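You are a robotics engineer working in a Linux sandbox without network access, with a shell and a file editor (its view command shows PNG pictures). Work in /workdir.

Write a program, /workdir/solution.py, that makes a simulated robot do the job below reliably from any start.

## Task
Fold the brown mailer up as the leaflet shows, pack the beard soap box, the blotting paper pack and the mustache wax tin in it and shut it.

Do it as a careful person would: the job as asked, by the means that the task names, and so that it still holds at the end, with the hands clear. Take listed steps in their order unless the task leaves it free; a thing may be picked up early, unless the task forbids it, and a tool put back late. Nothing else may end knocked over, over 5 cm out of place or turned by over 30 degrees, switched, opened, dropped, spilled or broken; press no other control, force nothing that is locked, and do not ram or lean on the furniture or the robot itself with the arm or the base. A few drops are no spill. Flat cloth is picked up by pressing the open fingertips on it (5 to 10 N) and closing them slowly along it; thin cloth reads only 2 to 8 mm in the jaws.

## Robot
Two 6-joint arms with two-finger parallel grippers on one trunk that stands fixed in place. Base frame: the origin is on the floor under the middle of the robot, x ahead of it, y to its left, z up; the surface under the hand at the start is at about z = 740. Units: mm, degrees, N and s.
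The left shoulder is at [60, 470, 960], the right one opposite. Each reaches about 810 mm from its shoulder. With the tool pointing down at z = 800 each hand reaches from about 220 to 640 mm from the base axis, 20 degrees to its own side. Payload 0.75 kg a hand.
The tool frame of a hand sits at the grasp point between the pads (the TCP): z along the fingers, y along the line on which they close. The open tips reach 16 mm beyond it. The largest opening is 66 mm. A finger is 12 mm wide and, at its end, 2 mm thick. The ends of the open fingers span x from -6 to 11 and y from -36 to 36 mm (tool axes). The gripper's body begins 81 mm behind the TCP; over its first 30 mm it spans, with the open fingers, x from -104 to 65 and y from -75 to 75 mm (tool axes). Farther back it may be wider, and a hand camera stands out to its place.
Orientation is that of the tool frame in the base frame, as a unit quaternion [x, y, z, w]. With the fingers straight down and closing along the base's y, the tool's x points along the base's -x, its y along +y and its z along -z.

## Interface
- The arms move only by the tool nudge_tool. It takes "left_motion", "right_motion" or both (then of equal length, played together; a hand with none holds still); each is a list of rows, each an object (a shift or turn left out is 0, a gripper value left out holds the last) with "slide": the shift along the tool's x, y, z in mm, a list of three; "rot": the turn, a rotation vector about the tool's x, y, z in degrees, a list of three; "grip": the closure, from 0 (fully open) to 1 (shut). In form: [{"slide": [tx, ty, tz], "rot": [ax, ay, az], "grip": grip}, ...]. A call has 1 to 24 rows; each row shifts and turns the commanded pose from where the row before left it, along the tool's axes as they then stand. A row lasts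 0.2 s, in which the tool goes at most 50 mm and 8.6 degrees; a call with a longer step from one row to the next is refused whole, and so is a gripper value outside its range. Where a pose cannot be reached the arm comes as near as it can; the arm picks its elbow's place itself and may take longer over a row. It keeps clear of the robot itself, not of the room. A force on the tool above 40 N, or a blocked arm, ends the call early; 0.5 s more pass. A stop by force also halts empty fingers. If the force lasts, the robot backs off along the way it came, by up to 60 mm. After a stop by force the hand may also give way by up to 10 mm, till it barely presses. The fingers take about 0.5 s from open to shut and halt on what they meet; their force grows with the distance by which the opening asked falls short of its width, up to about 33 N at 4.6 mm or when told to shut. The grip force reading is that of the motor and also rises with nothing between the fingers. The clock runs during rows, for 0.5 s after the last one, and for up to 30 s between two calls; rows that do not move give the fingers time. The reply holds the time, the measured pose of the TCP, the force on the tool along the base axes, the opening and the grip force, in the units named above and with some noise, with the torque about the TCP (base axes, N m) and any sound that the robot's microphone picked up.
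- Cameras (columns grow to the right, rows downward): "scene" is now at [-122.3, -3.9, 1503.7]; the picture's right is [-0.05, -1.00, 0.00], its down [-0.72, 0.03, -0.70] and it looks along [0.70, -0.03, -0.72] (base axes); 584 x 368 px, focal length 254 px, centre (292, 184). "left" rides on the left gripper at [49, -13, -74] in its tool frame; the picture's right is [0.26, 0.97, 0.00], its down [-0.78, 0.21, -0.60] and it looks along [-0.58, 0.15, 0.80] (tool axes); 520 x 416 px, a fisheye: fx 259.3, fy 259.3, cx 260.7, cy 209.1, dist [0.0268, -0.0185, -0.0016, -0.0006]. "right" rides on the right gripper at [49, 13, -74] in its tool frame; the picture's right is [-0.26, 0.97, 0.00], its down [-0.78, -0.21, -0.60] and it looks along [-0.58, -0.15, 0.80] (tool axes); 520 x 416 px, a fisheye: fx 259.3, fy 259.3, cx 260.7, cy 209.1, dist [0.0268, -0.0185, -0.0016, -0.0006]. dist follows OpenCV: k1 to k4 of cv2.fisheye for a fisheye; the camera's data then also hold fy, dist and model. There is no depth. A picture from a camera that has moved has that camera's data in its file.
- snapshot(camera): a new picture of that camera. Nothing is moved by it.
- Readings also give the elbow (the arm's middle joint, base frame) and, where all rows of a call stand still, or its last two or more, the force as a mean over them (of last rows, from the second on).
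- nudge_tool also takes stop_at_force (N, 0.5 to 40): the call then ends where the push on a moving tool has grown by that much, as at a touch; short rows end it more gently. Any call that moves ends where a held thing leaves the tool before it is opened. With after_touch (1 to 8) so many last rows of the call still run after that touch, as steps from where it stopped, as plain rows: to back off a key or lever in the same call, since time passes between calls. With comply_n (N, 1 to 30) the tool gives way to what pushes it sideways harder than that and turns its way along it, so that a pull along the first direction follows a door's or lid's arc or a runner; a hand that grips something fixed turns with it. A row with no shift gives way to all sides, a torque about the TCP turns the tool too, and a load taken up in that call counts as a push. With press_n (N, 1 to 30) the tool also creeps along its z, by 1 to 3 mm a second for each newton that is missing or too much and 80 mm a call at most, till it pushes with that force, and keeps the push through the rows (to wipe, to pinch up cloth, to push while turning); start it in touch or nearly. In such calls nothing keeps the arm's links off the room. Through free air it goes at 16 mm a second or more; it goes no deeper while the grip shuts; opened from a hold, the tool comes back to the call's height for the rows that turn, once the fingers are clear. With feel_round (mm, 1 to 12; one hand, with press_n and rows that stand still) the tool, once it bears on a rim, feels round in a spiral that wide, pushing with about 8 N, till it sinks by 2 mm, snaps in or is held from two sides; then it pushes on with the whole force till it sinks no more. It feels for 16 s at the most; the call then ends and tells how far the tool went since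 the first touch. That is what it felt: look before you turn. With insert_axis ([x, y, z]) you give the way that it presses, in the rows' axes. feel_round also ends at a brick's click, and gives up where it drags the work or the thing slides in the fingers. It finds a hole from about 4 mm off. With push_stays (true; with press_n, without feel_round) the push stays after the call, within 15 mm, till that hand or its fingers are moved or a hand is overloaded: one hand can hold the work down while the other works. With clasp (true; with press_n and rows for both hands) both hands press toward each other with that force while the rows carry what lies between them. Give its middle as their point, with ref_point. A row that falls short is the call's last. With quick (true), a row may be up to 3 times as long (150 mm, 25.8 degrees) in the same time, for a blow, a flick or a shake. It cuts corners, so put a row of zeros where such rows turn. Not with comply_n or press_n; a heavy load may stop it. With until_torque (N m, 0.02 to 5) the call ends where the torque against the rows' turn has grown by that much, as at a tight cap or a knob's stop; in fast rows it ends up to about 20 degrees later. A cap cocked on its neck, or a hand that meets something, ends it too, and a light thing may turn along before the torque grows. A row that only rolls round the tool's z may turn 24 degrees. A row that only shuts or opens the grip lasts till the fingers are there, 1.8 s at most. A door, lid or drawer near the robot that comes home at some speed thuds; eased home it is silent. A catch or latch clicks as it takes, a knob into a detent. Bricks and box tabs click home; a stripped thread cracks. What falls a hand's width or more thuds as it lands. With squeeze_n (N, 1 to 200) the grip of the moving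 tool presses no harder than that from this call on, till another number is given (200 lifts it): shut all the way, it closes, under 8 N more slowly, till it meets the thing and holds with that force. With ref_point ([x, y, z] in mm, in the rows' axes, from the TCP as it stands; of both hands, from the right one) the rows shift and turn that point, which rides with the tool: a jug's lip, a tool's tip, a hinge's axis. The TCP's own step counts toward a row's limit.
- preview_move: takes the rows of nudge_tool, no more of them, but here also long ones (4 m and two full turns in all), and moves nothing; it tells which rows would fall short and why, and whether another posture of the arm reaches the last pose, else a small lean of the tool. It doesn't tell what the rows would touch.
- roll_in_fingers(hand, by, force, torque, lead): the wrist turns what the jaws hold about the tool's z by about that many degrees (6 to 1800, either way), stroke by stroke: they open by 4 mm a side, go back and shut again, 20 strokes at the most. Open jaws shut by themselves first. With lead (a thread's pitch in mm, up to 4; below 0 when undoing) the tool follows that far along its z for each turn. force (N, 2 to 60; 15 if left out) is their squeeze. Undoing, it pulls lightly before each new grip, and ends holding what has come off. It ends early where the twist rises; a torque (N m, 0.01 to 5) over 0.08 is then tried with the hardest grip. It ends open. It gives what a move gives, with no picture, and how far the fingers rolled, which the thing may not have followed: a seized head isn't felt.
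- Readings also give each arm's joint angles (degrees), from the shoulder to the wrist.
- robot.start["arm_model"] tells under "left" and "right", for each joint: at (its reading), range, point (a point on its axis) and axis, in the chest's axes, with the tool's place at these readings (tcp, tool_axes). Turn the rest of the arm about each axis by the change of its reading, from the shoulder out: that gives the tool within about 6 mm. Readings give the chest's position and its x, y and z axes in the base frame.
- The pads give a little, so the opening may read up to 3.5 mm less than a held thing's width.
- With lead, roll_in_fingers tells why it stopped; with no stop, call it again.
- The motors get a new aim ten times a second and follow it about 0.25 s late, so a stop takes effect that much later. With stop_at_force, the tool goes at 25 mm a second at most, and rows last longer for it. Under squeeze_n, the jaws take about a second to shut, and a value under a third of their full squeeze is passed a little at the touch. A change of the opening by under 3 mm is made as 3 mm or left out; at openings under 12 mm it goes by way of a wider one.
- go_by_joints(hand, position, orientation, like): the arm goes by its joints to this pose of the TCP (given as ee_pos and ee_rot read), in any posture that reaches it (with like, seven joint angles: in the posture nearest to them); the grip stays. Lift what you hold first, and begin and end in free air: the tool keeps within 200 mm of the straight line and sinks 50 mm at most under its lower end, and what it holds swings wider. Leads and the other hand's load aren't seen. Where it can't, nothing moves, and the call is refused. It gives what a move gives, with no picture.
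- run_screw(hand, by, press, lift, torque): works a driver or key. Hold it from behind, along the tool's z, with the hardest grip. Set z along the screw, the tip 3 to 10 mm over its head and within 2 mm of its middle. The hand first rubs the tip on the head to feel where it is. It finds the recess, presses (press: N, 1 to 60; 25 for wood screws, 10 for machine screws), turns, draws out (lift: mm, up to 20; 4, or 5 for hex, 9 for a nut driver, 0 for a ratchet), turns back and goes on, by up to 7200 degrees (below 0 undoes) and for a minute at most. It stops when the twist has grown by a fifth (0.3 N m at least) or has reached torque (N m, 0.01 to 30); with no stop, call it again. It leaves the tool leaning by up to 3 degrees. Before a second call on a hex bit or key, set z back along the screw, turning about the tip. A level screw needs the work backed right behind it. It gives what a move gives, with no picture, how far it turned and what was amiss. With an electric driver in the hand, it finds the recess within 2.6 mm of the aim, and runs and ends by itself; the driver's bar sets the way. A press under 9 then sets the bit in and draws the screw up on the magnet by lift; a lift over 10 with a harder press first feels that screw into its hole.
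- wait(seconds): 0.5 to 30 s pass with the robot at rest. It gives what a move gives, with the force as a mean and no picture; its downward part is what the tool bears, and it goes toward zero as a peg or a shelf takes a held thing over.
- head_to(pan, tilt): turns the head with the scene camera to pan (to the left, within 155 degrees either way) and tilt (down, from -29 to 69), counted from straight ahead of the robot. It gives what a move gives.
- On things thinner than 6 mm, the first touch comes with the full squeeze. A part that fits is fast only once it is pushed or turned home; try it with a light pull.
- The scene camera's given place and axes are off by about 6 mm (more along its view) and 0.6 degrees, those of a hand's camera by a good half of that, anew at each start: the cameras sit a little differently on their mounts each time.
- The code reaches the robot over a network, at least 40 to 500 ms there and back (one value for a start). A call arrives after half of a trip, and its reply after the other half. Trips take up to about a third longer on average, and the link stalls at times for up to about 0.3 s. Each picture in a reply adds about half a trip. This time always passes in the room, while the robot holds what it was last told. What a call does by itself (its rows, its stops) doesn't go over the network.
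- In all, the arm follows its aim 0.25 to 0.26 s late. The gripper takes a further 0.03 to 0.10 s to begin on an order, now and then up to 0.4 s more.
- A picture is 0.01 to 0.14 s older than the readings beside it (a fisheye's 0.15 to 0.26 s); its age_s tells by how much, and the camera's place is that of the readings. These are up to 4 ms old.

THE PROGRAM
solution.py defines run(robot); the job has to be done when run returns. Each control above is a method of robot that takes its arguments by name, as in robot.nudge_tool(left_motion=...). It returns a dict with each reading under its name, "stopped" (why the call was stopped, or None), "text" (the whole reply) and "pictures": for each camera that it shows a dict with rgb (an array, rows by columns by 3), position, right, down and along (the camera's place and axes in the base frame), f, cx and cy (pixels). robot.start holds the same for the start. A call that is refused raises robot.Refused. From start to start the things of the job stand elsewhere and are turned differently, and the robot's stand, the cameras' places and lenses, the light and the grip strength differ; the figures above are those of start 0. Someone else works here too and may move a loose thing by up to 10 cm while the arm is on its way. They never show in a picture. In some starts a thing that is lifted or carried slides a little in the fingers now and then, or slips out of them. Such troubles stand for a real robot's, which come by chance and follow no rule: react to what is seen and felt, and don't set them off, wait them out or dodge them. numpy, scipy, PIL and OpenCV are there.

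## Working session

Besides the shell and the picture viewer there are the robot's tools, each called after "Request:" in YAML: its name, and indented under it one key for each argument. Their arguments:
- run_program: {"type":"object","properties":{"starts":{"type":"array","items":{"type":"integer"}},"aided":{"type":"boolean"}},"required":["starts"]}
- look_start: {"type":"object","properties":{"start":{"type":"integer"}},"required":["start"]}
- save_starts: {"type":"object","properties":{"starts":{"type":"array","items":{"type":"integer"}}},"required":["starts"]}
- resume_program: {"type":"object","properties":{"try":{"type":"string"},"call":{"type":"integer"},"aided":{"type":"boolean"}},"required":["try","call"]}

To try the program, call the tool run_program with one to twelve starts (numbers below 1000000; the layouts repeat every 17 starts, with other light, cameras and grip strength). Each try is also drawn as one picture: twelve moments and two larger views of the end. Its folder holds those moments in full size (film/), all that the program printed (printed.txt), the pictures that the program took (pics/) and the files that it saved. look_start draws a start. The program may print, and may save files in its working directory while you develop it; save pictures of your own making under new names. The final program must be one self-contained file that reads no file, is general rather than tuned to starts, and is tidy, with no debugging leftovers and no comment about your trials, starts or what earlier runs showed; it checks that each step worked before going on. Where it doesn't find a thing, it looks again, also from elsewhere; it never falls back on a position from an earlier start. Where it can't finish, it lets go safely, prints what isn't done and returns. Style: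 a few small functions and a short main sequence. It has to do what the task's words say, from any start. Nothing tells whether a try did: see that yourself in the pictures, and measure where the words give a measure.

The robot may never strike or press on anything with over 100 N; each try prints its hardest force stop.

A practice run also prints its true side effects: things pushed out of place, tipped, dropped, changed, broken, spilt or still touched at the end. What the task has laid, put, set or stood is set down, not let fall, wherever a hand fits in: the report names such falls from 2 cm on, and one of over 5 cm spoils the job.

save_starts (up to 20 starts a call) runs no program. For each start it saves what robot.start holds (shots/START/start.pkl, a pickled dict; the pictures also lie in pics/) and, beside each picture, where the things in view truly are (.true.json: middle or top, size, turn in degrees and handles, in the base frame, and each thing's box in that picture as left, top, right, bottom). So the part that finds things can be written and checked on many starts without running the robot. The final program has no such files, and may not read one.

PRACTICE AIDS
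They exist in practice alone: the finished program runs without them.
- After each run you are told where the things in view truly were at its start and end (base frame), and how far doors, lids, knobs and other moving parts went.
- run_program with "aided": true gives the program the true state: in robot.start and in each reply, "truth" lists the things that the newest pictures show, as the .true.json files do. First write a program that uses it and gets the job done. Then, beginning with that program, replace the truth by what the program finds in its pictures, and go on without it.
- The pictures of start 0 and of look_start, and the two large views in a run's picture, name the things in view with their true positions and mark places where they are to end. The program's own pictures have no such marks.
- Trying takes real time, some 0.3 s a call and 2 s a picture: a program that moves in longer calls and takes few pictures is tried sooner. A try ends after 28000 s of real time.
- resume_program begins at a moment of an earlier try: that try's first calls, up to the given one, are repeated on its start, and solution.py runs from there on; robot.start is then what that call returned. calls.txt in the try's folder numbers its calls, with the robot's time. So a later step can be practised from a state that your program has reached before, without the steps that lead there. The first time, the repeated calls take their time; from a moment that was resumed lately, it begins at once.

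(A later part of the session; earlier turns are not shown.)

```bash
cd /workdir; cat src/00_head.py src/10_kin.py src/30_model.py src/60_rig.py src/65_hand.py
```

```text
"""Fold a roll-end mailer with two hands, pack three things in it and shut it."""
import cv2
import numpy as np
from scipy.ndimage import map_coordinates
from scipy.spatial.transform import Rotation

TABLE = 740.0
SIDE = {"left": 1, "right": -1}
OTHER = {"left": "right", "right": "left"}
UP = np.array([0.0, 0.0, 1.0])


class Unfinished(Exception):
    """A step could not be done."""


# ---------------------------------------------------------------- geometry

def turn(axis, degrees):
    x, y, z = np.asarray(axis, float) / np.linalg.norm(axis)
    k = np.array([[0, -z, y], [z, 0, -x], [-y, x, 0]])
    a = np.radians(degrees)
    return np.eye(3) + np.sin(a) * k + (1 - np.cos(a)) * k @ k


def rx(a):
    return turn((1, 0, 0), a)


def ry(a):
    return turn((0, 1, 0), a)


def rz(a):
    return turn((0, 0, 1), a)


def pose(rot=None, pos=(0, 0, 0)):
    t = np.eye(4)
    t[:3, :3] = np.eye(3) if rot is None else rot
    t[:3, 3] = pos
    return t


def inv(t):
    return pose(t[:3, :3].T, -t[:3, :3].T @ t[:3, 3])


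def apply(t, points):
    return np.asarray(points, float) @ t[:3, :3].T + t[:3, 3]


def rotvec(rot):
    return Rotation.from_matrix(rot).as_rotvec(degrees=True)


def small_pose(x):
    """The pose of a shift x[:3] and a rotation vector x[3:]."""
    return pose(Rotation.from_rotvec(x[3:], degrees=True).as_matrix(), x[:3])


def unit(v):
    v = np.asarray(v, float)
    return v / (np.linalg.norm(v, axis=-1, keepdims=True) + 1e-12)


def wrap(degrees):
    return (degrees + 180) % 360 - 180


# ---------------------------------------------------------------- arm kinematics

UPPER_ARM = np.array([59.55, 0.0, 300.0])
FOREARM = 300.0
HAND = 199.8
RANGE = np.array([[-173, -102, 15, -173, -103, -173], [173, 69, 176, 173, 124, 173]])


def shoulder(hand):
    return np.array([60.0, 470.0 * SIDE[hand], 960.0])


def chain(hand, q):
    """A point on each joint's axis, the axes, and the tool's pose."""
    s, p0 = SIDE[hand], shoulder(hand)
    r0 = rz(-s * q[0])
    r1 = r0 @ ry(q[1])
    r2 = r1 @ ry(q[2] - 90)
    r3 = r2 @ rx(-s * q[3])
    r4 = r3 @ ry(q[4])
    r5 = r4 @ rx(-s * q[5])
    p1 = p0 + r1 @ UPPER_ARM
    p2 = p1 + r2[:, 0] * FOREARM
    axes = [-s * UP, r0[:, 1], r1[:, 1], -s * r2[:, 0], r3[:, 1], -s * r4[:, 0]]
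    tool = pose(r5 @ ry(90), p2 + r5[:, 0] * HAND)
    return np.array([p0, p0, p1, p2, p2, p2]), np.array(axes), tool


def forward(hand, q):
    return chain(hand, q)[2]


def inverse(hand, tool):
    """The joint angles for a tool pose, elbow up and wrist bent down."""
    s = SIDE[hand]
    w = tool[:3, 3] - tool[:3, 2] * HAND - shoulder(hand)
    upper, r = np.linalg.norm(UPPER_ARM), np.hypot(w[0], w[1])
    d = min(np.hypot(r, w[2]), upper + FOREARM - 0.01)
    rise = np.arctan2(w[2], r) + np.arccos((upper ** 2 + d * d - FOREARM ** 2) / (2 * upper * d))
    heading = np.degrees(np.arctan2(w[1], w[0]))
    lean = np.degrees(np.arctan2(UPPER_ARM[2], UPPER_ARM[0]) - rise)
    dip = -np.degrees(np.arctan2(w[2] - upper * np.sin(rise), r - upper * np.cos(rise)))
    m = (rz(heading) @ ry(dip)).T @ tool[:3, :3] @ ry(-90)
    roll, bend, twist = np.degrees([np.arctan2(m[1, 0], -m[2, 0]), np.arccos(np.clip(m[0, 0], -1, 1)),
                                    np.arctan2(m[0, 1], m[0, 2])])
    return wrap(np.array([-s * heading, lean, dip - lean + 90, -s * roll, bend, -s * twist]))


def torques(hand, q, point, force):
    """The joint torques (N m) of a force at a point of the hand."""
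    points, axes, tool = chain(hand, q)
    return np.cross(axes, apply(tool, point) - points) @ np.asarray(force, float) / 1000


# ---------------------------------------------------------------- the mailer's shape
# The mailer's frame lies in the middle of its floor: u (x) toward the lid, v (y) to the left.

CARD = 2.8
FLOOR_U, FLOOR_V, WALL = 56.5, 93.3, 62.9
EAR_V, WING_V, LID = 89.9, 81.9, 109.6


def both_sides(half):
    return half + [(u, -v) for u, v in reversed(half)]


def flat_panels():
    """name: (parent, a point of the hinge, its axis, the outline in the flat blank)."""
    panels = {
        "floor": (None, (0, 0), (0, 1), [(-56.5, 93.3), (56.5, 93.3), (56.5, -93.3), (-56.5, -93.3)]),
        "front": ("floor", (-FLOOR_U, 0), (0, 1),
                  both_sides([(-109.4, 0.1), (-112.3, 7.1), (-119.4, 10), (-119.4, 89.9), (-56.5, 89.9)])),
        "back": ("floor", (FLOOR_U, 0), (0, -1), both_sides([(119.4, 89.9), (56.5, 89.9)])),
        "lid": ("back", (119.4, 0), (0, -1), both_sides([(229, 81.9), (119.4, 81.9)])),
        "tuck": ("lid", (229, 0), (0, -1),
                 both_sides([(286.5, 59), (284.5, 68), (278, 75), (268, 77.3), (229, 77.3)])),
    }
    ear = [(60, 89.9), (60.3, 138.5), (63.5, 142), (102, 142), (116, 117.5), (117.3, 89.9)]
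    wing = [(121.5, 81.9), (125.3, 96), (135, 110), (150, 124), (168.5, 135.8), (204.5, 135.8), (224, 81.9)]
    for hand, s in SIDE.items():
        for name, parent, v, outline in (
                ("outer", "floor", FLOOR_V, [(-58.3, 93.3), (-58.3, 156.2), (58.3, 156.2), (58.3, 93.3)]),
                ("top", hand + " outer", 156.2, [(-54.3, 156.2), (-54.3, 163.1), (54.3, 163.1), (54.3, 156.2)]),
                ("inner", hand + " top", 163.1, [(-54.2, 163.1), (-51.2, 225.3), (51.2, 225.3), (54.2, 163.1)]),
                ("front ear", "front", EAR_V, [(-a, b) for a, b in ear]),
                ("back ear", "back", EAR_V, ear),
                ("wing", "lid", WING_V, wing)):
            panels[f"{hand} {name}"] = (parent, (0, s * v), (s, 0), [(a, s * b) for a, b in outline])
    return panels


PANELS = flat_panels()
NAMES = list(PANELS)
HINGES = NAMES[1:]
SLOTS = [[(a * u, s * v) for u, v in ((18, 84.2), (42.3, 84.2), (42.3, 89), (18, 89))]
         for a in (1, -1) for s in (1, -1)]


def fold(angles):
    """The pose of each panel (flat coordinates to the mailer's frame) at these hinge angles."""
    poses = {"floor": np.eye(4)}
    for name in HINGES:
        parent, point, axis, _ = PANELS[name]
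        rot, point = turn((*axis, 0), angles.get(name, 0)), np.array([*point, 0.0])
        poses[name] = poses[parent] @ pose(rot, point - rot @ point)
    return poses


def panel_map():
    """The flat blank as a picture of panel numbers, a pixel to half a millimetre."""
    image = np.full((1000, 1200), 255, np.uint8)
    for k, outline in [(k, PANELS[n][3]) for k, n in enumerate(NAMES)] + [(255, s) for s in SLOTS]:
        cv2.fillPoly(image, [np.round((np.array(outline) + (300, 250)) * 16).astype(np.int32)], k, shift=3)
    return image


PANEL_MAP = panel_map()


def panel_at(points):
    cols, rows = np.round((points[..., :2] + (300, 250)) * 2).astype(int).T
    return PANEL_MAP[np.clip(rows, 0, 999), np.clip(cols, 0, 1199)].T


def cast(poses, origin, rays):
    """The number of the first panel on each ray (255: none)."""
    first, nearest = np.full(len(rays), 255), np.full(len(rays), np.inf)
    for k, name in enumerate(NAMES):
        back = inv(poses[name])
        o, d = apply(back, origin), rays @ back[:3, :3].T
        t = np.clip((np.sign(o[2]) * CARD / 2 - o[2]) / (d[:, 2] + 1e-12), -1, 2000)
        hit = (t > 0) & (t < nearest) & (panel_at(o + d * t[:, None]) == k)
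        first[hit], nearest[hit] = k, t[hit]
    return first


def edge_samples(step=4.0):
    """Points on the cut edges and creases: panel, place, outward direction, and which are creases."""
    rows = []
    for k, outline in [(k, PANELS[n][3]) for k, n in enumerate(NAMES)] + [(0, s) for s in SLOTS]:
        outline = np.array(outline, float)
        for a, b in zip(outline, np.roll(outline, -1, 0)):
            length = np.linalg.norm(b - a)
            normal = unit([b[1] - a[1], a[0] - b[0]])
            if panel_at((a + b) / 2 + normal * 1.2) == k:
                normal = -normal
            count = int((length - 2) / step)
            for t in (np.arange(count) + 1) / (count + 1):
                point = a + (b - a) * t
                beyond = panel_at(point + normal)
                if beyond == 255 or beyond < k:
                    rows.append((k, *point, *normal, beyond != 255))
    rows = np.array(rows)
    flat = np.zeros((len(rows), 1))
    return rows[:, 0].astype(int), np.hstack([rows[:, 1:3], flat]), np.hstack([rows[:, 3:5], flat]), rows[:, 5] > 0


EDGE_PANEL, EDGE_POINT, EDGE_OUT, EDGE_CREASE = edge_samples()


# ---------------------------------------------------------------- moving the arms

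TIP = np.array([3.0, 0.0, 16.2])
OPENING = 66.0
STIFFNESS = np.radians([70.0, 265.0, 220.0, 28.0, 70.0, 10.0])
FRICTION = np.array([0.13, 0.85, 0.48, 0.14, 0.2, 0.22])
SAG = np.array([[0, 0, 0, 0], [-0.28, 2.33, 0.34, -0.17], [0, -0.34, 1.39, 0.25],
                [0, 0, 1.52, 1.38], [0, 0, -1.45, 0.82], [0, 0, 0, 1.04]])


def sag(hand, q):
    """How far its own weight pulls each joint from its aim."""
    points, axes, tool = chain(hand, q)
    masses = [points[2], points[3], tool[:3, 3], apply(tool, (-100, 0, 0))]
    return sum(SAG[:, k] * (np.cross(axes, m - points) @ -UP) / 1000 for k, m in enumerate(masses))


class Way:
    """A waypoint: the tool's true pose, the opening, and the force with which the fingertips push."""

    def __init__(self, tool, gap=0.0, force=(0, 0, 0)):
        self.tool, self.gap, self.force = tool, gap, np.array(force, float)

    def toward(self, other, t):
        rot = self.tool[:3, :3] @ Rotation.from_rotvec(t * rotvec(self.tool[:3, :3].T @ other.tool[:3, :3]), degrees=True).as_matrix()
        tip = (1 - t) * apply(self.tool, TIP) + t * apply(other.tool, TIP)
        return Way(pose(rot, tip - rot @ TIP), (1 - t) * self.gap + t * other.gap, (1 - t) * self.force + t * other.force)

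    def shifted(self, shift, gap=None, force=(0, 0, 0)):
        return Way(pose(None, shift) @ self.tool, self.gap if gap is None else gap, force)


class Arm:
    """What one arm was last told, and how to make its soft joints go where they should."""

    def __init__(self, hand, belief, reply):
        self.hand, self.belief = hand, belief
        self.read(reply)
        self.restart(self.reading, OPENING)

    def restart(self, command, gap):
        self.command, self.way = command, Way(self.tool(), gap)
        self.aim, self.heading, self.trim = self.q.copy(), np.zeros(6), np.zeros(6)

    def read(self, reply):
        rot = Rotation.from_quat(reply[self.hand + "_ee_rot"]).as_matrix()
        self.reading = pose(rot, reply[self.hand + "_ee_pos"])
        self.q = inverse(self.hand, self.reading)
        self.gap = reply[self.hand + "_finger_gap"]
        self.force = np.array(reply[self.hand + "_ft_force"])

    def tool(self):
        return self.belief.tool(self.hand, self.q)

    def tip(self, finger=0):
        return apply(self.tool(), TIP + (0, finger * self.gap / 2, 0))

    def rows(self, way):
        """The rows to a waypoint, with the joints' sag, friction and give allowed for."""
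        q = self.belief.joints(self.hand, way.tool)
        moved = np.abs(q - self.aim) > 0.04
        self.heading = np.where(moved, np.sign(q - self.aim), self.heading)
        self.aim, self.way = np.where(moved, q, self.aim), way
        push = torques(self.hand, q, TIP, way.force) / STIFFNESS
        command = forward(self.hand, np.clip(q - sag(self.hand, q) + FRICTION * self.heading + self.trim + push, *RANGE))
        step, self.command = inv(self.command) @ command, command
        return step, float(np.clip(1 - way.gap / OPENING, 0, 1))


def split(step, grip, count):
    """One step as so many rows."""
    spin, rows = rotvec(step[:3, :3]) / count, []
    for k in range(count):
        slide = Rotation.from_rotvec(-k * spin, degrees=True).apply(step[:3, 3] / count)
        rows.append({"slide": slide.tolist(), "rot": spin.tolist(), "grip": grip})
    return rows


class Rig:
    """Both arms, the cameras and what is known of the mailer."""

    def __init__(self, robot):
        self.robot, self.belief = robot, Belief()
        self.arms = {hand: Arm(hand, self.belief, robot.start) for hand in SIDE}
        self.sounds = ""

    def take(self, reply):
        self.reply = reply
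        for arm in self.arms.values():
            arm.read(reply)

    def move(self, paths, step=20.0):
        """Take each hand named through its waypoints, at most `step` mm in a row."""
        rows = {hand: [] for hand in paths}
        for ways in zip(*paths.values()):
            starts = [self.arms[hand].way for hand in paths]
            count = max(self.row_count(a, b, step) for a, b in zip(starts, ways))
            for t in np.arange(1, count + 1) / count:
                steps = [self.arms[hand].rows(a.toward(b, t)) for hand, a, b in zip(paths, starts, ways)]
                parts = 1 + int(max(max(np.linalg.norm(s[:3, 3]) / 48, np.linalg.norm(rotvec(s[:3, :3])) / 8.3) for s, _ in steps))
                for hand, (s, grip) in zip(paths, steps):
                    rows[hand] += split(s, grip, parts)
        total = len(next(iter(rows.values())))
        size = int(np.ceil(total / np.ceil(total / 24)))
        for k in range(0, total, size):
            self.take(self.robot.nudge_tool(**{hand + "_motion": r[k:k + size] for hand, r in rows.items()}))
            if self.reply["stopped"] or "out of reach" in self.reply["text"]:
                for hand in paths:
                    self.arms[hand].restart(self.arms[hand].reading, self.arms[hand].way.gap)
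                raise Unfinished(f"a move was stopped: {self.reply['stopped']}")

    @staticmethod
    def row_count(a, b, step):
        shift = np.linalg.norm(apply(a.tool, TIP) - apply(b.tool, TIP))
        spin = np.linalg.norm(rotvec(a.tool[:3, :3].T @ b.tool[:3, :3]))
        return 1 + int(max(shift / step, spin / min(7, 0.6 * step), np.linalg.norm(a.force - b.force) / 3))

    def go(self, hand, *ways, step=20.0):
        self.move({hand: list(ways)}, step)

    def settle(self, hand, tolerance=0.7):
        """Work off what is left between a free hand and its waypoint."""
        arm = self.arms[hand]
        for _ in range(3):
            if np.linalg.norm(arm.tip() - apply(arm.way.tool, TIP)) < tolerance:
                break
            miss = self.belief.joints(hand, arm.way.tool) - arm.q
            arm.trim += np.where(miss * arm.heading > 0, 0.7, 0.4) * miss
            arm.aim = arm.q.copy()
            self.go(hand, arm.way, arm.way)

    def jump(self, hand, tool):
        """A long move in free air, by the joints."""
        arm = self.arms[hand]
        q = self.belief.joints(hand, tool)
        arm.command = forward(hand, q - sag(hand, q))
        self.take(self.robot.go_by_joints(hand=hand, position=arm.command[:3, 3].tolist(),
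                                          orientation=Rotation.from_matrix(arm.command[:3, :3]).as_quat().tolist(),
                                          like=np.insert(q, 2, 0).tolist()))
        arm.restart(arm.command, arm.way.gap)

    def swing(self, hand, way):
        """A move in free air, straight in the joints."""
        start, end = (self.belief.joints(hand, w.tool) for w in (self.arms[hand].way, way))
        self.arms[hand].trim[:] = 0
        count = 1 + int(max(np.abs(end - start) * (2, 2, 2, 1, 1, 1)) / 7)
        self.go(hand, *[Way(self.belief.tool(hand, q), way.gap) for q in np.linspace(start, end, count + 1)[1:]], step=45)

    def feel(self, hand, way, force, direction=-UP, reach=12.0, step=0.7):
        """Creep on from a waypoint until something pushes back with that force."""
        arm = self.arms[hand]
        self.go(hand, way.shifted(-2 * direction), way, step=3)
        idle = min(-arm.force @ direction, 4.0)
        for depth in np.arange(step, reach, step):
            self.go(hand, way.shifted(depth * direction))
            if -arm.force @ direction - idle > force:
                return
        raise Unfinished("a fingertip met nothing where it should have")

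    def press(self, hand, force):
        """Bear down with a hand that touches, until it reads about that force."""
        arm = self.arms[hand]
        for _ in range(5):
            if arm.force[2] > force - 1.5:
                break
            self.go(hand, arm.way.shifted(0 * UP, force=arm.way.force - 0.5 * (force - arm.force[2]) * UP))

    def grip(self, hand, gap):
        """Move the fingers alone. Returns the opening that they reach."""
        arm = self.arms[hand]
        arm.way = arm.way.shifted(0 * UP, gap, arm.way.force)
        self.take(self.robot.nudge_tool(**{hand + "_motion": [{"grip": 1 - gap / OPENING}]}))
        return arm.gap

    def pause(self, seconds):
        self.take(self.robot.wait(seconds=seconds))

    def picture(self, camera):
        return Picture(self.robot.snapshot(camera=camera)["pictures"][camera])

    def look(self, camera, reaches=(12, 7, 4, 3)):
        self.seen = self.picture(camera)
        return self.belief.update(camera, self.seen, reaches)


def attitude(heading, lean=0.0, toward=0.0):
    """The tool pointing down with the camera's side toward `heading`, its wrist then leant toward an azimuth."""
    return turn(rz(toward) @ (0, 1, 0), lean) @ rz(heading + 180) @ ry(180)


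def at(rot, point, gap=0.0, finger=0, force=(0, 0, 0)):
    """The waypoint with the middle between the fingertips (or one of them: +1, -1) at a point."""
    return Way(pose(rot, np.asarray(point, float) - rot @ (TIP + (0, finger * gap / 2, 0))), gap, force)


class Hand:
    """An arm at work on the mailer. Places are given as for the left hand, in the mailer's frame."""

    def __init__(self, rig, name):
        self.rig, self.name, self.arm, self.side = rig, name, rig.arms[name], SIDE[name]
        self.mirror = np.array([1, self.side, 1])

    def way(self, point, stance, gap=0.0, finger=0, force=(0, 0, 0)):
        box, (heading, lean, toward) = self.rig.belief.box(), stance
        rot = box[:3, :3] @ attitude(heading * self.side, lean, toward * self.side)
        return at(rot, apply(box, point * self.mirror), gap, finger * self.side, self.along(force))

    def along(self, vector):
        return self.rig.belief.box()[:3, :3] @ (vector * self.mirror)

    def tip(self, finger=0):
        return apply(inv(self.rig.belief.box()), self.arm.tip(finger * self.side)) * self.mirror

    def go(self, *ways, step=12.0):
        self.rig.go(self.name, *ways, step=step)

    def swing(self, way):
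        self.rig.swing(self.name, way)

    def shift(self, vector, gap=None, step=20.0):
        self.go(self.arm.way.shifted(self.along(vector), gap), step=step)

    def leave(self, *shifts):
        for vector in shifts:
            self.shift(vector)
        self.swing(home(self.name))

    def hold(self, point, stance, force=10.0, above=(0, 0, 60)):
        """Press a place of the flat card on the table with the shut fingertips."""
        point = np.array([*point, 7.0])
        self.swing(self.way(point + above, stance))
        self.go(self.way(point + 4 * UP, stance), step=20)
        self.rig.feel(self.name, self.way(point, stance), 2.0)
        self.rig.press(self.name, force)

    def clamp(self, force=10.0):
        """Take the standing front wall between the fingers and bear down through it."""
        way = self.way(np.array([-FLOOR_U, 36, 33]), (-90, 20, 90), 44)
        self.swing(way.shifted(80 * UP))
        self.go(way)
        self.rig.settle(self.name, 1.5)
        self.rig.grip(self.name, 0)
        self.rig.press(self.name, force)

    def unclamp(self):
        self.shift((0, 0, 0))
        self.rig.grip(self.name, 44)
        self.leave((0, 15, 80))

    def spot(self, panel, point, angles, base="floor"):
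        """Where a point of a panel, given in the flat blank, lies at these hinge angles."""
        poses = fold(angles)
        return apply(inv(poses[base]) @ poses[panel], point)
```

```bash
cd /workdir; cat src/40_vision.py src/50_belief.py src/70_setup.py; cat dev/rec.py dev/build.py dev/e16.py dev/ss dev/dd dev/de
```

```text
# ---------------------------------------------------------------- pictures

class Picture:
    """A camera picture with its lens model."""

    def __init__(self, data):
        axes = np.array([data["right"], data["down"], data["along"]]).T
        self.pose = pose(Rotation.from_matrix(axes).as_matrix(), data["position"])
        self.focal = np.array([data["f"], data.get("fy", data["f"])])
        self.centre = np.array([data["cx"], data["cy"]])
        self.dist = data.get("dist") if data.get("model") == "fisheye" else None
        self.rgb = cv2.GaussianBlur(data["rgb"].astype(np.float32), (0, 0), 0.6)
        soft = cv2.GaussianBlur(self.rgb, (0, 0), 0.8) + 4
        self.warmth = np.log(soft[..., 0] / soft[..., 2])
        self.light = soft.max(2)
        self.white = np.percentile(self.light, 90)
        self.dark = self.light < 0.36 * self.white

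    def bent(self, angle):
        return angle * np.polyval([*self.dist[::-1], 1], angle * angle)

    def project(self, points):
        """Pixels of points given in the camera's frame."""
        if self.dist is None:
            scale = 1 / np.maximum(points[..., 2], 1e-3)
        else:
            r = np.hypot(points[..., 0], points[..., 1]) + 1e-9
            scale = self.bent(np.minimum(np.arctan2(r, points[..., 2]), 1.5)) / r
        return self.centre + self.focal * points[..., :2] * scale[..., None]

    def rays(self, pixels):
        xy = (np.asarray(pixels, float) - self.centre) / self.focal
        if self.dist is None:
            return unit(np.concatenate([xy, np.ones_like(xy[..., :1])], -1))
        r = np.linalg.norm(xy, axis=-1, keepdims=True) + 1e-9
        angle = np.minimum(r, 1.4)
        for _ in range(5):
            angle = np.minimum(angle + r - self.bent(angle), 1.5)
        return np.concatenate([xy / r * np.sin(angle), np.cos(angle)], -1)

    def inside(self, pixels, margin=4):
        size = np.array(self.dark.shape[::-1])
        return np.all((pixels > margin) & (pixels < size - 1 - margin), -1)


def sample(image, pixels):
    return map_coordinates(image, [pixels[..., 1], pixels[..., 0]], order=1, mode="nearest", output=np.float32)


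def profiles(image, pixels, normals, offsets, spread=1.0):
    """The image along each normal, averaged over three parallel lines."""
    line = pixels[:, None] + normals[:, None] * offsets[None, :, None]
    along = (normals[:, ::-1] * (1, -1))[:, None] * spread
    return sum(sample(image, line + k * along) for k in (-1, 0, 1)) / 3


def best_peak(score, offsets, reach):
    """The offset and height of each row's best local maximum, nearer ones preferred."""
    peak = np.zeros_like(score, bool)
    peak[:, 1:-1] = (score[:, 1:-1] >= score[:, :-2]) & (score[:, 1:-1] > score[:, 2:])
    peak &= np.abs(offsets) <= reach
    k = np.argmax(np.where(peak, score * (1 - 0.5 * (offsets / reach) ** 2), -1), 1).clip(1, len(offsets) - 2)
    rows = np.arange(len(score))
    a, b, c = score[rows, k - 1], score[rows, k], score[rows, k + 1]
    shift = np.clip(0.5 * (c - a) / np.maximum(2 * b - a - c, 1e-9), -0.5, 0.5)
    return offsets[k] + shift * (offsets[1] - offsets[0]), np.where(peak[rows, k], b, 0)


def visible_edges(picture, camera, angles):
    """The edge samples that the camera (its pose in the mailer's frame) should see."""
    poses = fold(angles)
    to_camera = np.array([inv(camera) @ poses[n] for n in NAMES])[EDGE_PANEL]
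    rot, shift = to_camera[:, :3, :3], to_camera[:, :3, 3]

    def pixels(points):
        return picture.project(np.einsum("nij,nj->ni", rot, points) + shift)

    eye = -np.einsum("nji,nj->ni", rot, shift) - EDGE_POINT
    face = np.sign(eye[:, 2:]) * UP * CARD / 2
    cut_seen = (np.sum(eye * EDGE_OUT, 1) > 0) & ~EDGE_CREASE
    points = EDGE_POINT + np.where(cut_seen[:, None], -face, face)
    at = pixels(points)
    tangent = unit(pixels(points + np.cross(UP, EDGE_OUT)) - at)
    normals = tangent[:, ::-1] * (1, -1)
    inner = pixels(EDGE_POINT + face - 2 * EDGE_OUT)
    normals *= np.sign(np.sum(normals * (at - inner), 1))[:, None]
    own, beyond, farther = (cast(poses, camera[:3, 3], picture.rays(p) @ camera[:3, :3].T)
                            for p in (inner, at + 1.5 * normals, at + 4 * normals))
    slant = np.abs(unit(eye)[:, 2])
    seen = picture.inside(at) & (own == EDGE_PANEL) & (slant > 0.12)
    flat = np.array([abs(angles.get(n, 0)) < 12 and "top" not in n and "inner" not in n for n in NAMES])
    crease = seen & EDGE_CREASE & flat[EDGE_PANEL] & (eye[:, 2] > 0) & (slant > 0.3)
    rim = seen & ~EDGE_CREASE & (beyond == 255) & ((farther == 255) | (EDGE_PANEL == 0))
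    keep = crease | rim
    width = np.linalg.norm(pixels(points + 4 * EDGE_OUT) - at, axis=1)
    return dict(panel=EDGE_PANEL[keep], point=points[keep], at=at[keep], normal=normals[keep],
                crease=crease[keep], width=width[keep])


def match_edges(picture, edges, reach):
    """Where the picture shows each edge sample: its offset along the normal, and a weight."""
    at, normals, crease = edges["at"], edges["normal"], edges["crease"]
    offsets = np.arange(-reach - 1, reach + 1.1, 0.5)

    def line(image, shift, spread=1.0):
        return profiles(image, at + normals * np.reshape(shift, (-1, 1)), normals, offsets, spread)

    blue, green = picture.rgb[..., 2], picture.rgb[..., 1]
    inner, outer = line(picture.warmth, -3.5), line(picture.warmth, 2.0)
    clear = (line(picture.light, -4) > 0.3 * picture.white) & (line(picture.light, 2.5) > 0.36 * picture.white)
    step = (line(blue, 0.75) - line(blue, -0.75)) / picture.white * (inner - outer > 0.12) * clear
    width = np.clip(edges["width"], 2, 12)
    left, middle, right = line(green, -width, 3), (line(green, -width / 4, 3) + line(green, width / 4, 3)) / 2, line(green, width, 3)
    ridge = ((np.minimum(left, right) + (left + right) / 2) / 2 - middle) / (middle + 1)
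    ridge *= (middle > 0.33 * picture.white) & (np.abs(left - right) < 0.15 * middle) & (ridge < 0.25)
    found, height = best_peak(np.where(crease[:, None], ridge, step), offsets, reach)
    weight = np.where(crease, (height > 0.03) * np.minimum(1.0, 3 / width), height > 0.04)
    return found, weight


def fit_mailer(picture, predict, mean, cov, reaches=(20, 12, 7, 4, 3)):
    """Fit the unknowns x of predict(x) -> (camera pose, hinge angles) to the mailer's edges.

    Returns x, its covariance, the edge samples and which of them agree."""
    x, prior = np.array(mean, float), np.linalg.inv(cov)
    for reach in reaches:
        edges = visible_edges(picture, *predict(x))
        found, weight = match_edges(picture, edges, reach)

        def offsets(x):
            camera, angles = predict(x)
            poses = fold(angles)
            t = np.array([inv(camera) @ poses[n] for n in NAMES])[edges["panel"]]
            at = picture.project(np.einsum("nij,nj->ni", t[:, :3, :3], edges["point"]) + t[:, :3, 3])
            return np.sum((at - edges["at"]) * edges["normal"], 1)

        start, dx = offsets(x), np.zeros(len(x))
        slope = np.array([(offsets(x + d) - start) / 0.01 for d in np.eye(len(x)) * 0.01]).T
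        for scale in np.geomspace(reach, max(reach / 5, 0.8), 6):
            miss = found - slope @ dx
            w = (weight / (1 + (miss / scale) ** 2)) ** 2 / max(2.0, scale) ** 2
            information = slope.T @ (slope * w[:, None]) + prior
            dx = np.linalg.solve(information, slope.T @ (w * found) - prior @ (x - mean))
        x = x + dx
    edges["miss"] = found - slope @ dx
    edges["agree"] = (weight > 0) & (np.abs(edges["miss"]) < 1.5)
    edges["hidden"] = sample(picture.dark.astype(np.float32), edges["at"] + 2 * edges["normal"]) > 0
    return x, np.linalg.inv(information), edges


# ---------------------------------------------------------------- calibration and tracking

# Corners of a finger's outline: tool x, distance outward from its gripping face, tool z.
FINGER_CORNERS = np.array([[-10.92, 2.57, -10.4], [-1.52, 0.01, 16.12], [7.59, 0.14, 16.39],
                           [8.1, 1.84, 16.78], [13.12, 12.31, -7.87]])
MOUNT_SPREAD = np.array([2.5, 2.5, 3.5, 0.3, 0.3, 0.3])


def camera_mount(hand):
    s = SIDE[hand]
    axes = np.array([[0.256 * s, 0.9667, 0], [-0.7756, 0.2055 * s, -0.5969], [-0.577, 0.1528 * s, 0.8023]]).T
    return pose(Rotation.from_matrix(axes).as_matrix(), [48.55, -13.0 * s, -73.8])


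def fit_fingers(picture, hand, gap):
    """How a hand's camera really sits on its mount, from the outline of the open fingers."""
    points, tangents = [], []
    for sign in (1, -1):
        corners = (FINGER_CORNERS + (0, gap / 2, 0)) * (1, sign, 1)
        for a, b in corners[[(0, 1), (1, 2), (3, 4)]]:
            points += list(np.linspace(0.85 * a + 0.15 * b, 0.15 * a + 0.85 * b, 8))
            tangents += [unit(b - a) * sign] * 8

    def pixels(x, shift=0):
        return picture.project(apply(inv(camera_mount(hand) @ small_pose(x)), np.array(points) + shift))

    x, prior, red = np.zeros(6), np.diag(MOUNT_SPREAD ** -2), picture.rgb[..., 0]
    for reach in (26, 16, 10, 5, 3, 2):
        at, offsets = pixels(x), np.arange(-reach - 1, reach + 1.1, 0.5)
        normals = unit(pixels(x, tangents) - at)[:, ::-1] * (1, -1)
        step = profiles(red, at + 0.75 * normals, normals, offsets) - profiles(red, at - 0.75 * normals, normals, offsets)
        step *= profiles(picture.light, at - 3 * normals, normals, offsets) < 0.4 * picture.white
        found, height = best_peak(step / picture.white, offsets, reach)
        slope = np.array([np.sum((pixels(x + d) - at) * normals, 1) / 0.01 for d in np.eye(6) * 0.01]).T
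        dx = np.zeros(6)
        for scale in np.geomspace(reach, max(reach / 4, 0.6), 5):
            w = (height > 0.06) / (1 + ((found - slope @ dx) / scale) ** 2) / max(1.0, scale) ** 2
            information = slope.T @ (slope * w[:, None]) + prior
            dx = np.linalg.solve(information, slope.T @ (w * found) - prior @ x)
        x = x + dx
    return x, np.linalg.inv(information), np.mean((height > 0.06) & (np.abs(found) < 1))


class Belief:
    """A Kalman estimate of the arms' and cameras' errors and of the mailer's pose and hinge angles."""

    JOINTS = {"left": slice(0, 6), "right": slice(6, 12)}
    BASE = {"left": slice(12, 18), "right": slice(18, 24)}
    CAMERA = {"left": slice(24, 30), "right": slice(30, 36), "scene": slice(36, 42)}
    JITTER, BOX = slice(42, 48), slice(48, 54)
    HINGE = {name: 54 + k for k, name in enumerate(HINGES)}

    def __init__(self):
        self.x = np.zeros(54 + len(HINGES))
        self.cov = np.diag(np.concatenate([
            [1.0, 0.5, 0.6, 2.5, 1.2, 2.5] * 2, [3, 3, 1.5, 0.3, 0.3, 0.05] * 2, MOUNT_SPREAD, MOUNT_SPREAD,
            [5, 5, 8, 0.6, 0.6, 0.6], [1] * 6, [20, 20, 0.05, 0.02, 0.02, 4], [0.05] * len(HINGES)]) ** 2)

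    def reset(self, part, mean, spread):
        """Forget what was known of a part of the state."""
        index = np.atleast_1d(np.arange(len(self.x))[part])
        self.cov[index, :] = self.cov[:, index] = 0
        self.cov[np.ix_(index, index)] = spread if np.ndim(spread) == 2 else np.diag(np.ones(len(index)) * np.square(spread))
        self.x[part] = mean

    def loosen(self, shift, degrees):
        """The mailer may have slid and turned by about so much."""
        self.cov[self.BOX, self.BOX] += np.diag(np.square([shift, shift, 0, 0, 0, degrees]))

    def expect(self, angles, spread):
        for name, angle in angles.items():
            self.reset(self.HINGE[name], angle, spread)

    def angles(self, x=None):
        x = self.x if x is None else x
        return {name: x[k] for name, k in self.HINGE.items()}

    def box(self, x=None):
        b = (self.x if x is None else x)[self.BOX]
        return pose(rz(b[5]) @ rx(b[3]) @ ry(b[4]), b[:3] + (TABLE + CARD / 2) * UP)

    def base(self, hand, x):
        return pose(None, shoulder(hand)) @ small_pose(x[self.BASE[hand]]) @ pose(None, -shoulder(hand))

    def tool(self, hand, q, x=None):
        """Where the tool truly is at these joint readings."""
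        x = self.x if x is None else x
        return self.base(hand, x) @ forward(hand, q + x[self.JOINTS[hand]])

    def joints(self, hand, tool):
        """The joint readings at which the tool truly is there."""
        return inverse(hand, inv(self.base(hand, self.x)) @ tool) - self.x[self.JOINTS[hand]]

    def camera_model(self, name, picture):
        """The camera's true pose as a function of the state."""
        if name == "scene":
            return lambda x: picture.pose @ small_pose(x[self.CAMERA[name]])
        mount = camera_mount(name)
        q = inverse(name, picture.pose @ inv(mount))
        return lambda x: self.tool(name, q, x) @ small_pose(x[self.JITTER]) @ mount @ small_pose(x[self.CAMERA[name]])

    def camera(self, name, picture):
        return self.camera_model(name, picture)(self.x)

    def update(self, name, picture, reaches):
        """Take in a picture of the mailer. Returns the share of the expected edges that it shows."""
        self.reset(self.JITTER, 0, [0.5, 0.5, 0.4, 0.12, 0.12, 0.12])
        camera = self.camera_model(name, picture)
        x, cov, edges = fit_mailer(picture, lambda x: (inv(self.box(x)) @ camera(x), self.angles(x)),
                                   self.x, self.cov, reaches)
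        share = edges["agree"].sum() / ((~edges["hidden"]).sum() + 10)
        self.edges = edges
        if share > 0.45:
            self.x, self.cov = x, (cov + cov.T) / 2
        return share


def table_view(picture, camera, xs, ys, z=TABLE):
    """The pixels at which a grid of places at height z is seen."""
    grid = np.stack(np.meshgrid(xs, ys, [z], indexing="ij"), -1)[:, :, 0]
    return picture.project(apply(inv(camera), grid))


def find_blank(picture, camera):
    """The flat blank's x, y and heading, by matching its outline with the brown patch on the table."""
    cell = 4.0
    xs, ys = np.arange(-200, 900, cell), np.arange(-700, 700, cell)
    pixels = table_view(picture, camera, xs, ys)
    warmth = sample(picture.warmth, pixels)
    usable = picture.inside(pixels) & (sample(picture.light, pixels) > 0.4 * picture.white)
    usable &= ((xs > 200) & (xs < 700))[:, None]
    brown = np.abs(warmth - np.percentile(warmth[usable], 40) - 0.45) < 0.24
    evidence = np.where(usable, np.where(brown, 1, -1), 0).astype(np.float32)
    span = np.arange(-80, 81) * cell
    grid = np.stack(np.meshgrid(span, span, [0], indexing="ij"), -1)[:, :, 0]
    best = (-np.inf,)
    for heading in range(-70, 71, 2):
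        shape = (panel_at(grid @ rz(heading)) != 255).astype(np.float32)
        score = cv2.matchTemplate(evidence, shape, cv2.TM_CCORR) / shape.sum()
        i, j = np.unravel_index(score.argmax(), score.shape)
        best = max(best, (score[i, j], xs[i + 80], ys[j + 80], heading))
    return best[1:] if best[0] > 0.35 else None


# ---------------------------------------------------------------- finding the mailer

def home(hand):
    return at(attitude(180), (350, 330 * SIDE[hand], 1000), OPENING)


def calibrate(rig):
    belief = rig.belief
    for hand in SIDE:
        rig.jump(hand, home(hand).tool)
        x, cov, share = fit_fingers(rig.picture(hand), hand, rig.arms[hand].gap)
        belief.reset(belief.CAMERA[hand], x, cov)
    rig.take(rig.robot.head_to(pan=0, tilt=55))
    scene = rig.picture("scene")
    x, y, heading = find_blank(scene, scene.pose)
    belief.x[belief.BOX] = x, y, 0, 0, 0, heading
    print(belief.update("scene", scene, (7, 4, 3, 2)))
    centre = belief.box()[:3, 3]
    for hand, s in SIDE.items():
        for heading, lean, toward, shift in ((180, 20, 90, (0, 40, 130)), (90, 35, 90, (10, 120, 90)), (150, 25, 30, (60, 20, 110))):
            way = at(attitude(heading * s, lean, toward * s), centre + np.multiply(shift, (1, s, 1)), OPENING)
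            rig.go(hand, way, way, step=40)
            print(hand, rig.look(hand, (28, 20, 12, 7, 4, 3)))
        rig.go(hand, home(hand), step=40)


import pickle as _pk, traceback as _tb
np.set_printoptions(precision=1,suppress=True,linewidth=170)
class Rec:
    def __init__(s,robot):
        s._r=robot; s.start=robot.start; s.Refused=robot.Refused; s.log=[]; s.n=0; s.truth={}; s._add('start',{},robot.start)
    def _add(s,m,kw,r):
        d={k:v for k,v in r.items() if k not in('pictures',)}
        d['pictures']={}
        for c,p in r.get('pictures',{}).items():
            d['pictures'][c]={k:v for k,v in p.items() if k!='rgb'}
            d['pictures'][c]['png']=cv2.imencode('.png',p['rgb'])[1].tobytes()
        s.log.append((m,kw,d)); s.last=r
    def note(s,tag,**kw): s.log.append(('note',dict(tag=tag,call=s.n,**kw),{}))
    def __getattr__(s,m):
        f=getattr(s._r,m)
        def g(**kw):
            r=f(**kw); s.n+=1; s._add(m,kw,r)
            for l in r.get('text','').split('\n'):
                if 'click' in l or 'thud' in l or 'sound' in l or 'crack' in l: say('SOUND',l[:120])
            return r
        return g
REC=[None]
def note(tag,**kw): REC[0].note(tag,**kw)
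_upd=Belief.update
def _update(s,name,picture,*a,**k):
    x0,c0=s.x.copy(),s.cov.copy(); r=_upd(s,name,picture,*a,**k); note('fit',name=name,x0=x0,cov0=c0,x=s.x.copy(),share=r,args=a,edges=s.edges); return r
Belief.update=_update
_mv=Rig.move
def _move(s,paths,*a,**k):
    try: _mv(s,paths,*a,**k)
    finally:
        for h in paths:
            A=s.arms[h]; note('moved',h=h,want=A.way.tool,tool=A.tool(),q=A.q.copy(),qd=s.belief.joints(h,A.way.tool),qc=inverse(h,A.command),heading=A.heading.copy(),trim=A.trim.copy(),force=A.way.force,ft=s.reply[h+'_ft_force'],box=s.belief.box())
Rig.move=_move
def say(*a): note('say',text=' '.join(str(x) for x in a))
def short(n): return n[13:].replace('lid wing','wing').replace('wall top','top').replace(' wall','').replace(' flap','')
def truth(rig,cam='scene',tag=''):
    R=REC[0]; T=[]
    for c in cam.split():
        t=rig.robot.snapshot(camera=c).get('truth') or []; T+=t.get('things',t) if isinstance(t,dict) else t
    d={short(t['name']):t['now'] for t in T if 'now' in t}; b=[(*t['centre'],wrap(t['yaw']+90),t['tilt']) for t in T if t['name']=='brown mailer'][:1]
    bel=rig.belief.angles(); sh=lambda k:k.replace('left ','L').replace('right ','R').replace(' ear','E')
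    note('state',label=tag,angles={**bel,**d},box=pose(rz(b[0][3]),np.add(b[0][:3],(0,0,.4))) if b else rig.belief.box(),**{h:(a.tool(),a.gap) for h,a in rig.arms.items()})
    say('T',tag,' '.join(f'{sh(k)} {d[k]:.0f}'+(f'({bel[k]:.0f})' if abs(bel[k]-d[k])>2.5 and SHOW_BELIEF else '') for k in HINGES if k in d and (abs(d[k])>1.5 or SHOW_BELIEF and abs(bel[k])>3)),'| box',*[f'{v:.0f}' for v in (b[0] if b else ())],'bel',rig.belief.x[Belief.BOX][[0,1,5]],'F',*[np.round(a.force).astype(int) for a in rig.arms.values()]); return d
SHOW_BELIEF=False
def mark(rig,label,cam='scene'):
    truth(rig,cam,label); checkpoint(rig,label)
def where(rig,h,finger=0,tag=''):
    A=rig.arms[h]; B=inv(rig.belief.box())
    say(tag,h,'tip',apply(B,A.tip(finger)),'want',apply(B@A.way.tool,TIP+(0,finger*A.way.gap/2,0)),'gap',A.gap,'F',rig.reply[h+'_ft_force'],[l for l in rig.reply['text'].split('\n') if 'sound' in l or 'hear' in l])
def checkpoint(rig,name):
    import base64
    st=dict(x=rig.belief.x,cov=rig.belief.cov,arms={h:{k:(v.__dict__ if k=='way' else v) for k,v in a.__dict__.items() if k!='belief'} for h,a in rig.arms.items()},extra={k:v for k,v in rig.__dict__.items() if k not in('robot','belief','arms','reply','seen')})
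    note('checkpoint',name=name,state=_pk.dumps(st))
def restore(rig):
    st=_pk.loads(STATE); rig.belief.x,rig.belief.cov=st['x'],st['cov']; rig.__dict__.update(st['extra']); rig.reply=rig.robot.start
    for h,d in st['arms'].items():
        w=d.pop('way'); rig.arms[h].__dict__.update(d); rig.arms[h].way=Way(w['tool'],w['gap'],w['force'])
def run(robot):
    REC[0]=r=Rec(robot)
    try: main(r)
    except Exception as e: say('ERR',[f'{f.name}:{f.lineno}' for f in _tb.extract_tb(e.__traceback__)][1:],repr(e)[:200])
    finally: _pk.dump(r.log,open('log.pkl','wb'))
def now(rig,*names):
    t=rig.robot.last.get('truth') or []; d={short(x['name']):x['now'] for x in t if 'now' in x}; return [d.get(n) for n in names]
def survey(rig,*cams):
    """stand-in: hinge angles from the truth, the pose from the pictures"""
    names=('scene',*cams); P=[]; d={}
    for c in names:
        r=rig.robot.snapshot(camera=c); P.append(Picture(r['pictures'][c])); d.update({short(t['name']):t['now'] for t in r['truth'] if 'now' in t})
        b=[t for t in r['truth'] if t['name']=='brown mailer']
        if b: box=b[0]
    note('survey',angles=dict(d),prior=rig.belief.angles(),box=box,x=rig.belief.x.copy(),cov=rig.belief.cov.copy(),names=names)
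    rig.belief.expect(d,0.3)
    if np.hypot(*(rig.belief.x[Belief.BOX][:2]-box['centre'][:2]))>8: rig.belief.x[Belief.BOX][:2]=box['centre'][:2]; rig.belief.x[53]=wrap(box['yaw']+90); say('JUMPED')
    say('shares',*[round(rig.belief.update(c,p,(7,4,3,2) if c=='scene' else (12,7,4,3)),2) for c,p in zip(names,P)])
def watch(hand,holder):
    w=hand.arm.way; B=inv(hand.rig.belief.box()); want=apply(B@w.tool,TIP)*hand.mirror
    say(*['-' if a is None else f'{a:.0f}' for a in now(hand.rig,*WATCH)],'| want',want.round().astype(int),'off',hand.tip()-want,'gap',round(hand.arm.gap),'F',(hand.arm.force*hand.mirror).round().astype(int),holder.arm.force.round().astype(int))
"""build.py exp.py [run start checkpoint]: make solution.py for an experiment; prints what resume_program needs"""
import sys,glob,pickle
s=''.join(open(f).read() for f in sorted(glob.glob('/workdir/src/[0-8]*.py')))
s+=open('/workdir/dev/rec.py').read()+'\n'+open(sys.argv[1]).read()
if len(sys.argv)>2:
    d=glob.glob(f'/workdir/runs/{int(sys.argv[2]):03d}_start{sys.argv[3]}')[0]
    L=pickle.load(open(d+'/log.pkl','rb')); c=[kw for m,kw,r in L if m=='note' and kw['tag']=='checkpoint' and kw['name']==sys.argv[4]][int(sys.argv[5]) if len(sys.argv)>5 else -1]
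    total=sum(m not in('note','start') for m,_,_ in L); lines=open(d+'/calls.txt').read().strip().split('\n'); last=int(lines[-1].split()[0])
    s+=f'\nSTATE={c["state"]!r}\nRESUME={sys.argv[4]!r}\n'; print('resume',d,'call',c['call']+last-total)
else: s+='\nSTATE=None\nRESUME=None\n'
compile(s,'solution.py','exec'); open('/workdir/solution.py','w').write(s)
START=(363,-20,0); ANGLES={'back':88,'front':94,'left front ear':-40,'right front ear':-40,'left back ear':-14,'right back ear':-14}
def steps(rig,left,right):
    fold_ears(rig,right,left,False); fold_ears(rig,left,right,True); roll_side(rig,left,right); left.clamp(); survey(rig); roll_side(rig,right,left)
def main(robot):
    rig=Rig(robot); restore(rig); left,right=Hand(rig,'left'),Hand(rig,'right')
    rig.belief.expect(ANGLES,1); rig.belief.x[48:50]=363,-23; rig.belief.loosen(3,1); survey(rig)
    steps(rig,left,right)
#!/bin/bash
python3 /workdir/dev/show.py "$@" | sed 's/np.float64//g'
#!/bin/bash
python3 /workdir/dev/d.py "$@" | sed 's/[lr]:\(tip\|f\)[+-]\/\(tuck\) [0-9]*@[0-9]*,\? \?//g' | grep -v '^ *$'
#!/bin/bash
/workdir/dev/dd "$@" | sed 's/[lr]:\(tip\|f\)[+-]\/\([LR]\(front ear\|back ear\|inner\|top\|outer\)\|front\) [0-9]*@[0-9]*,\? \?//g' | grep -v '^ *$'
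```

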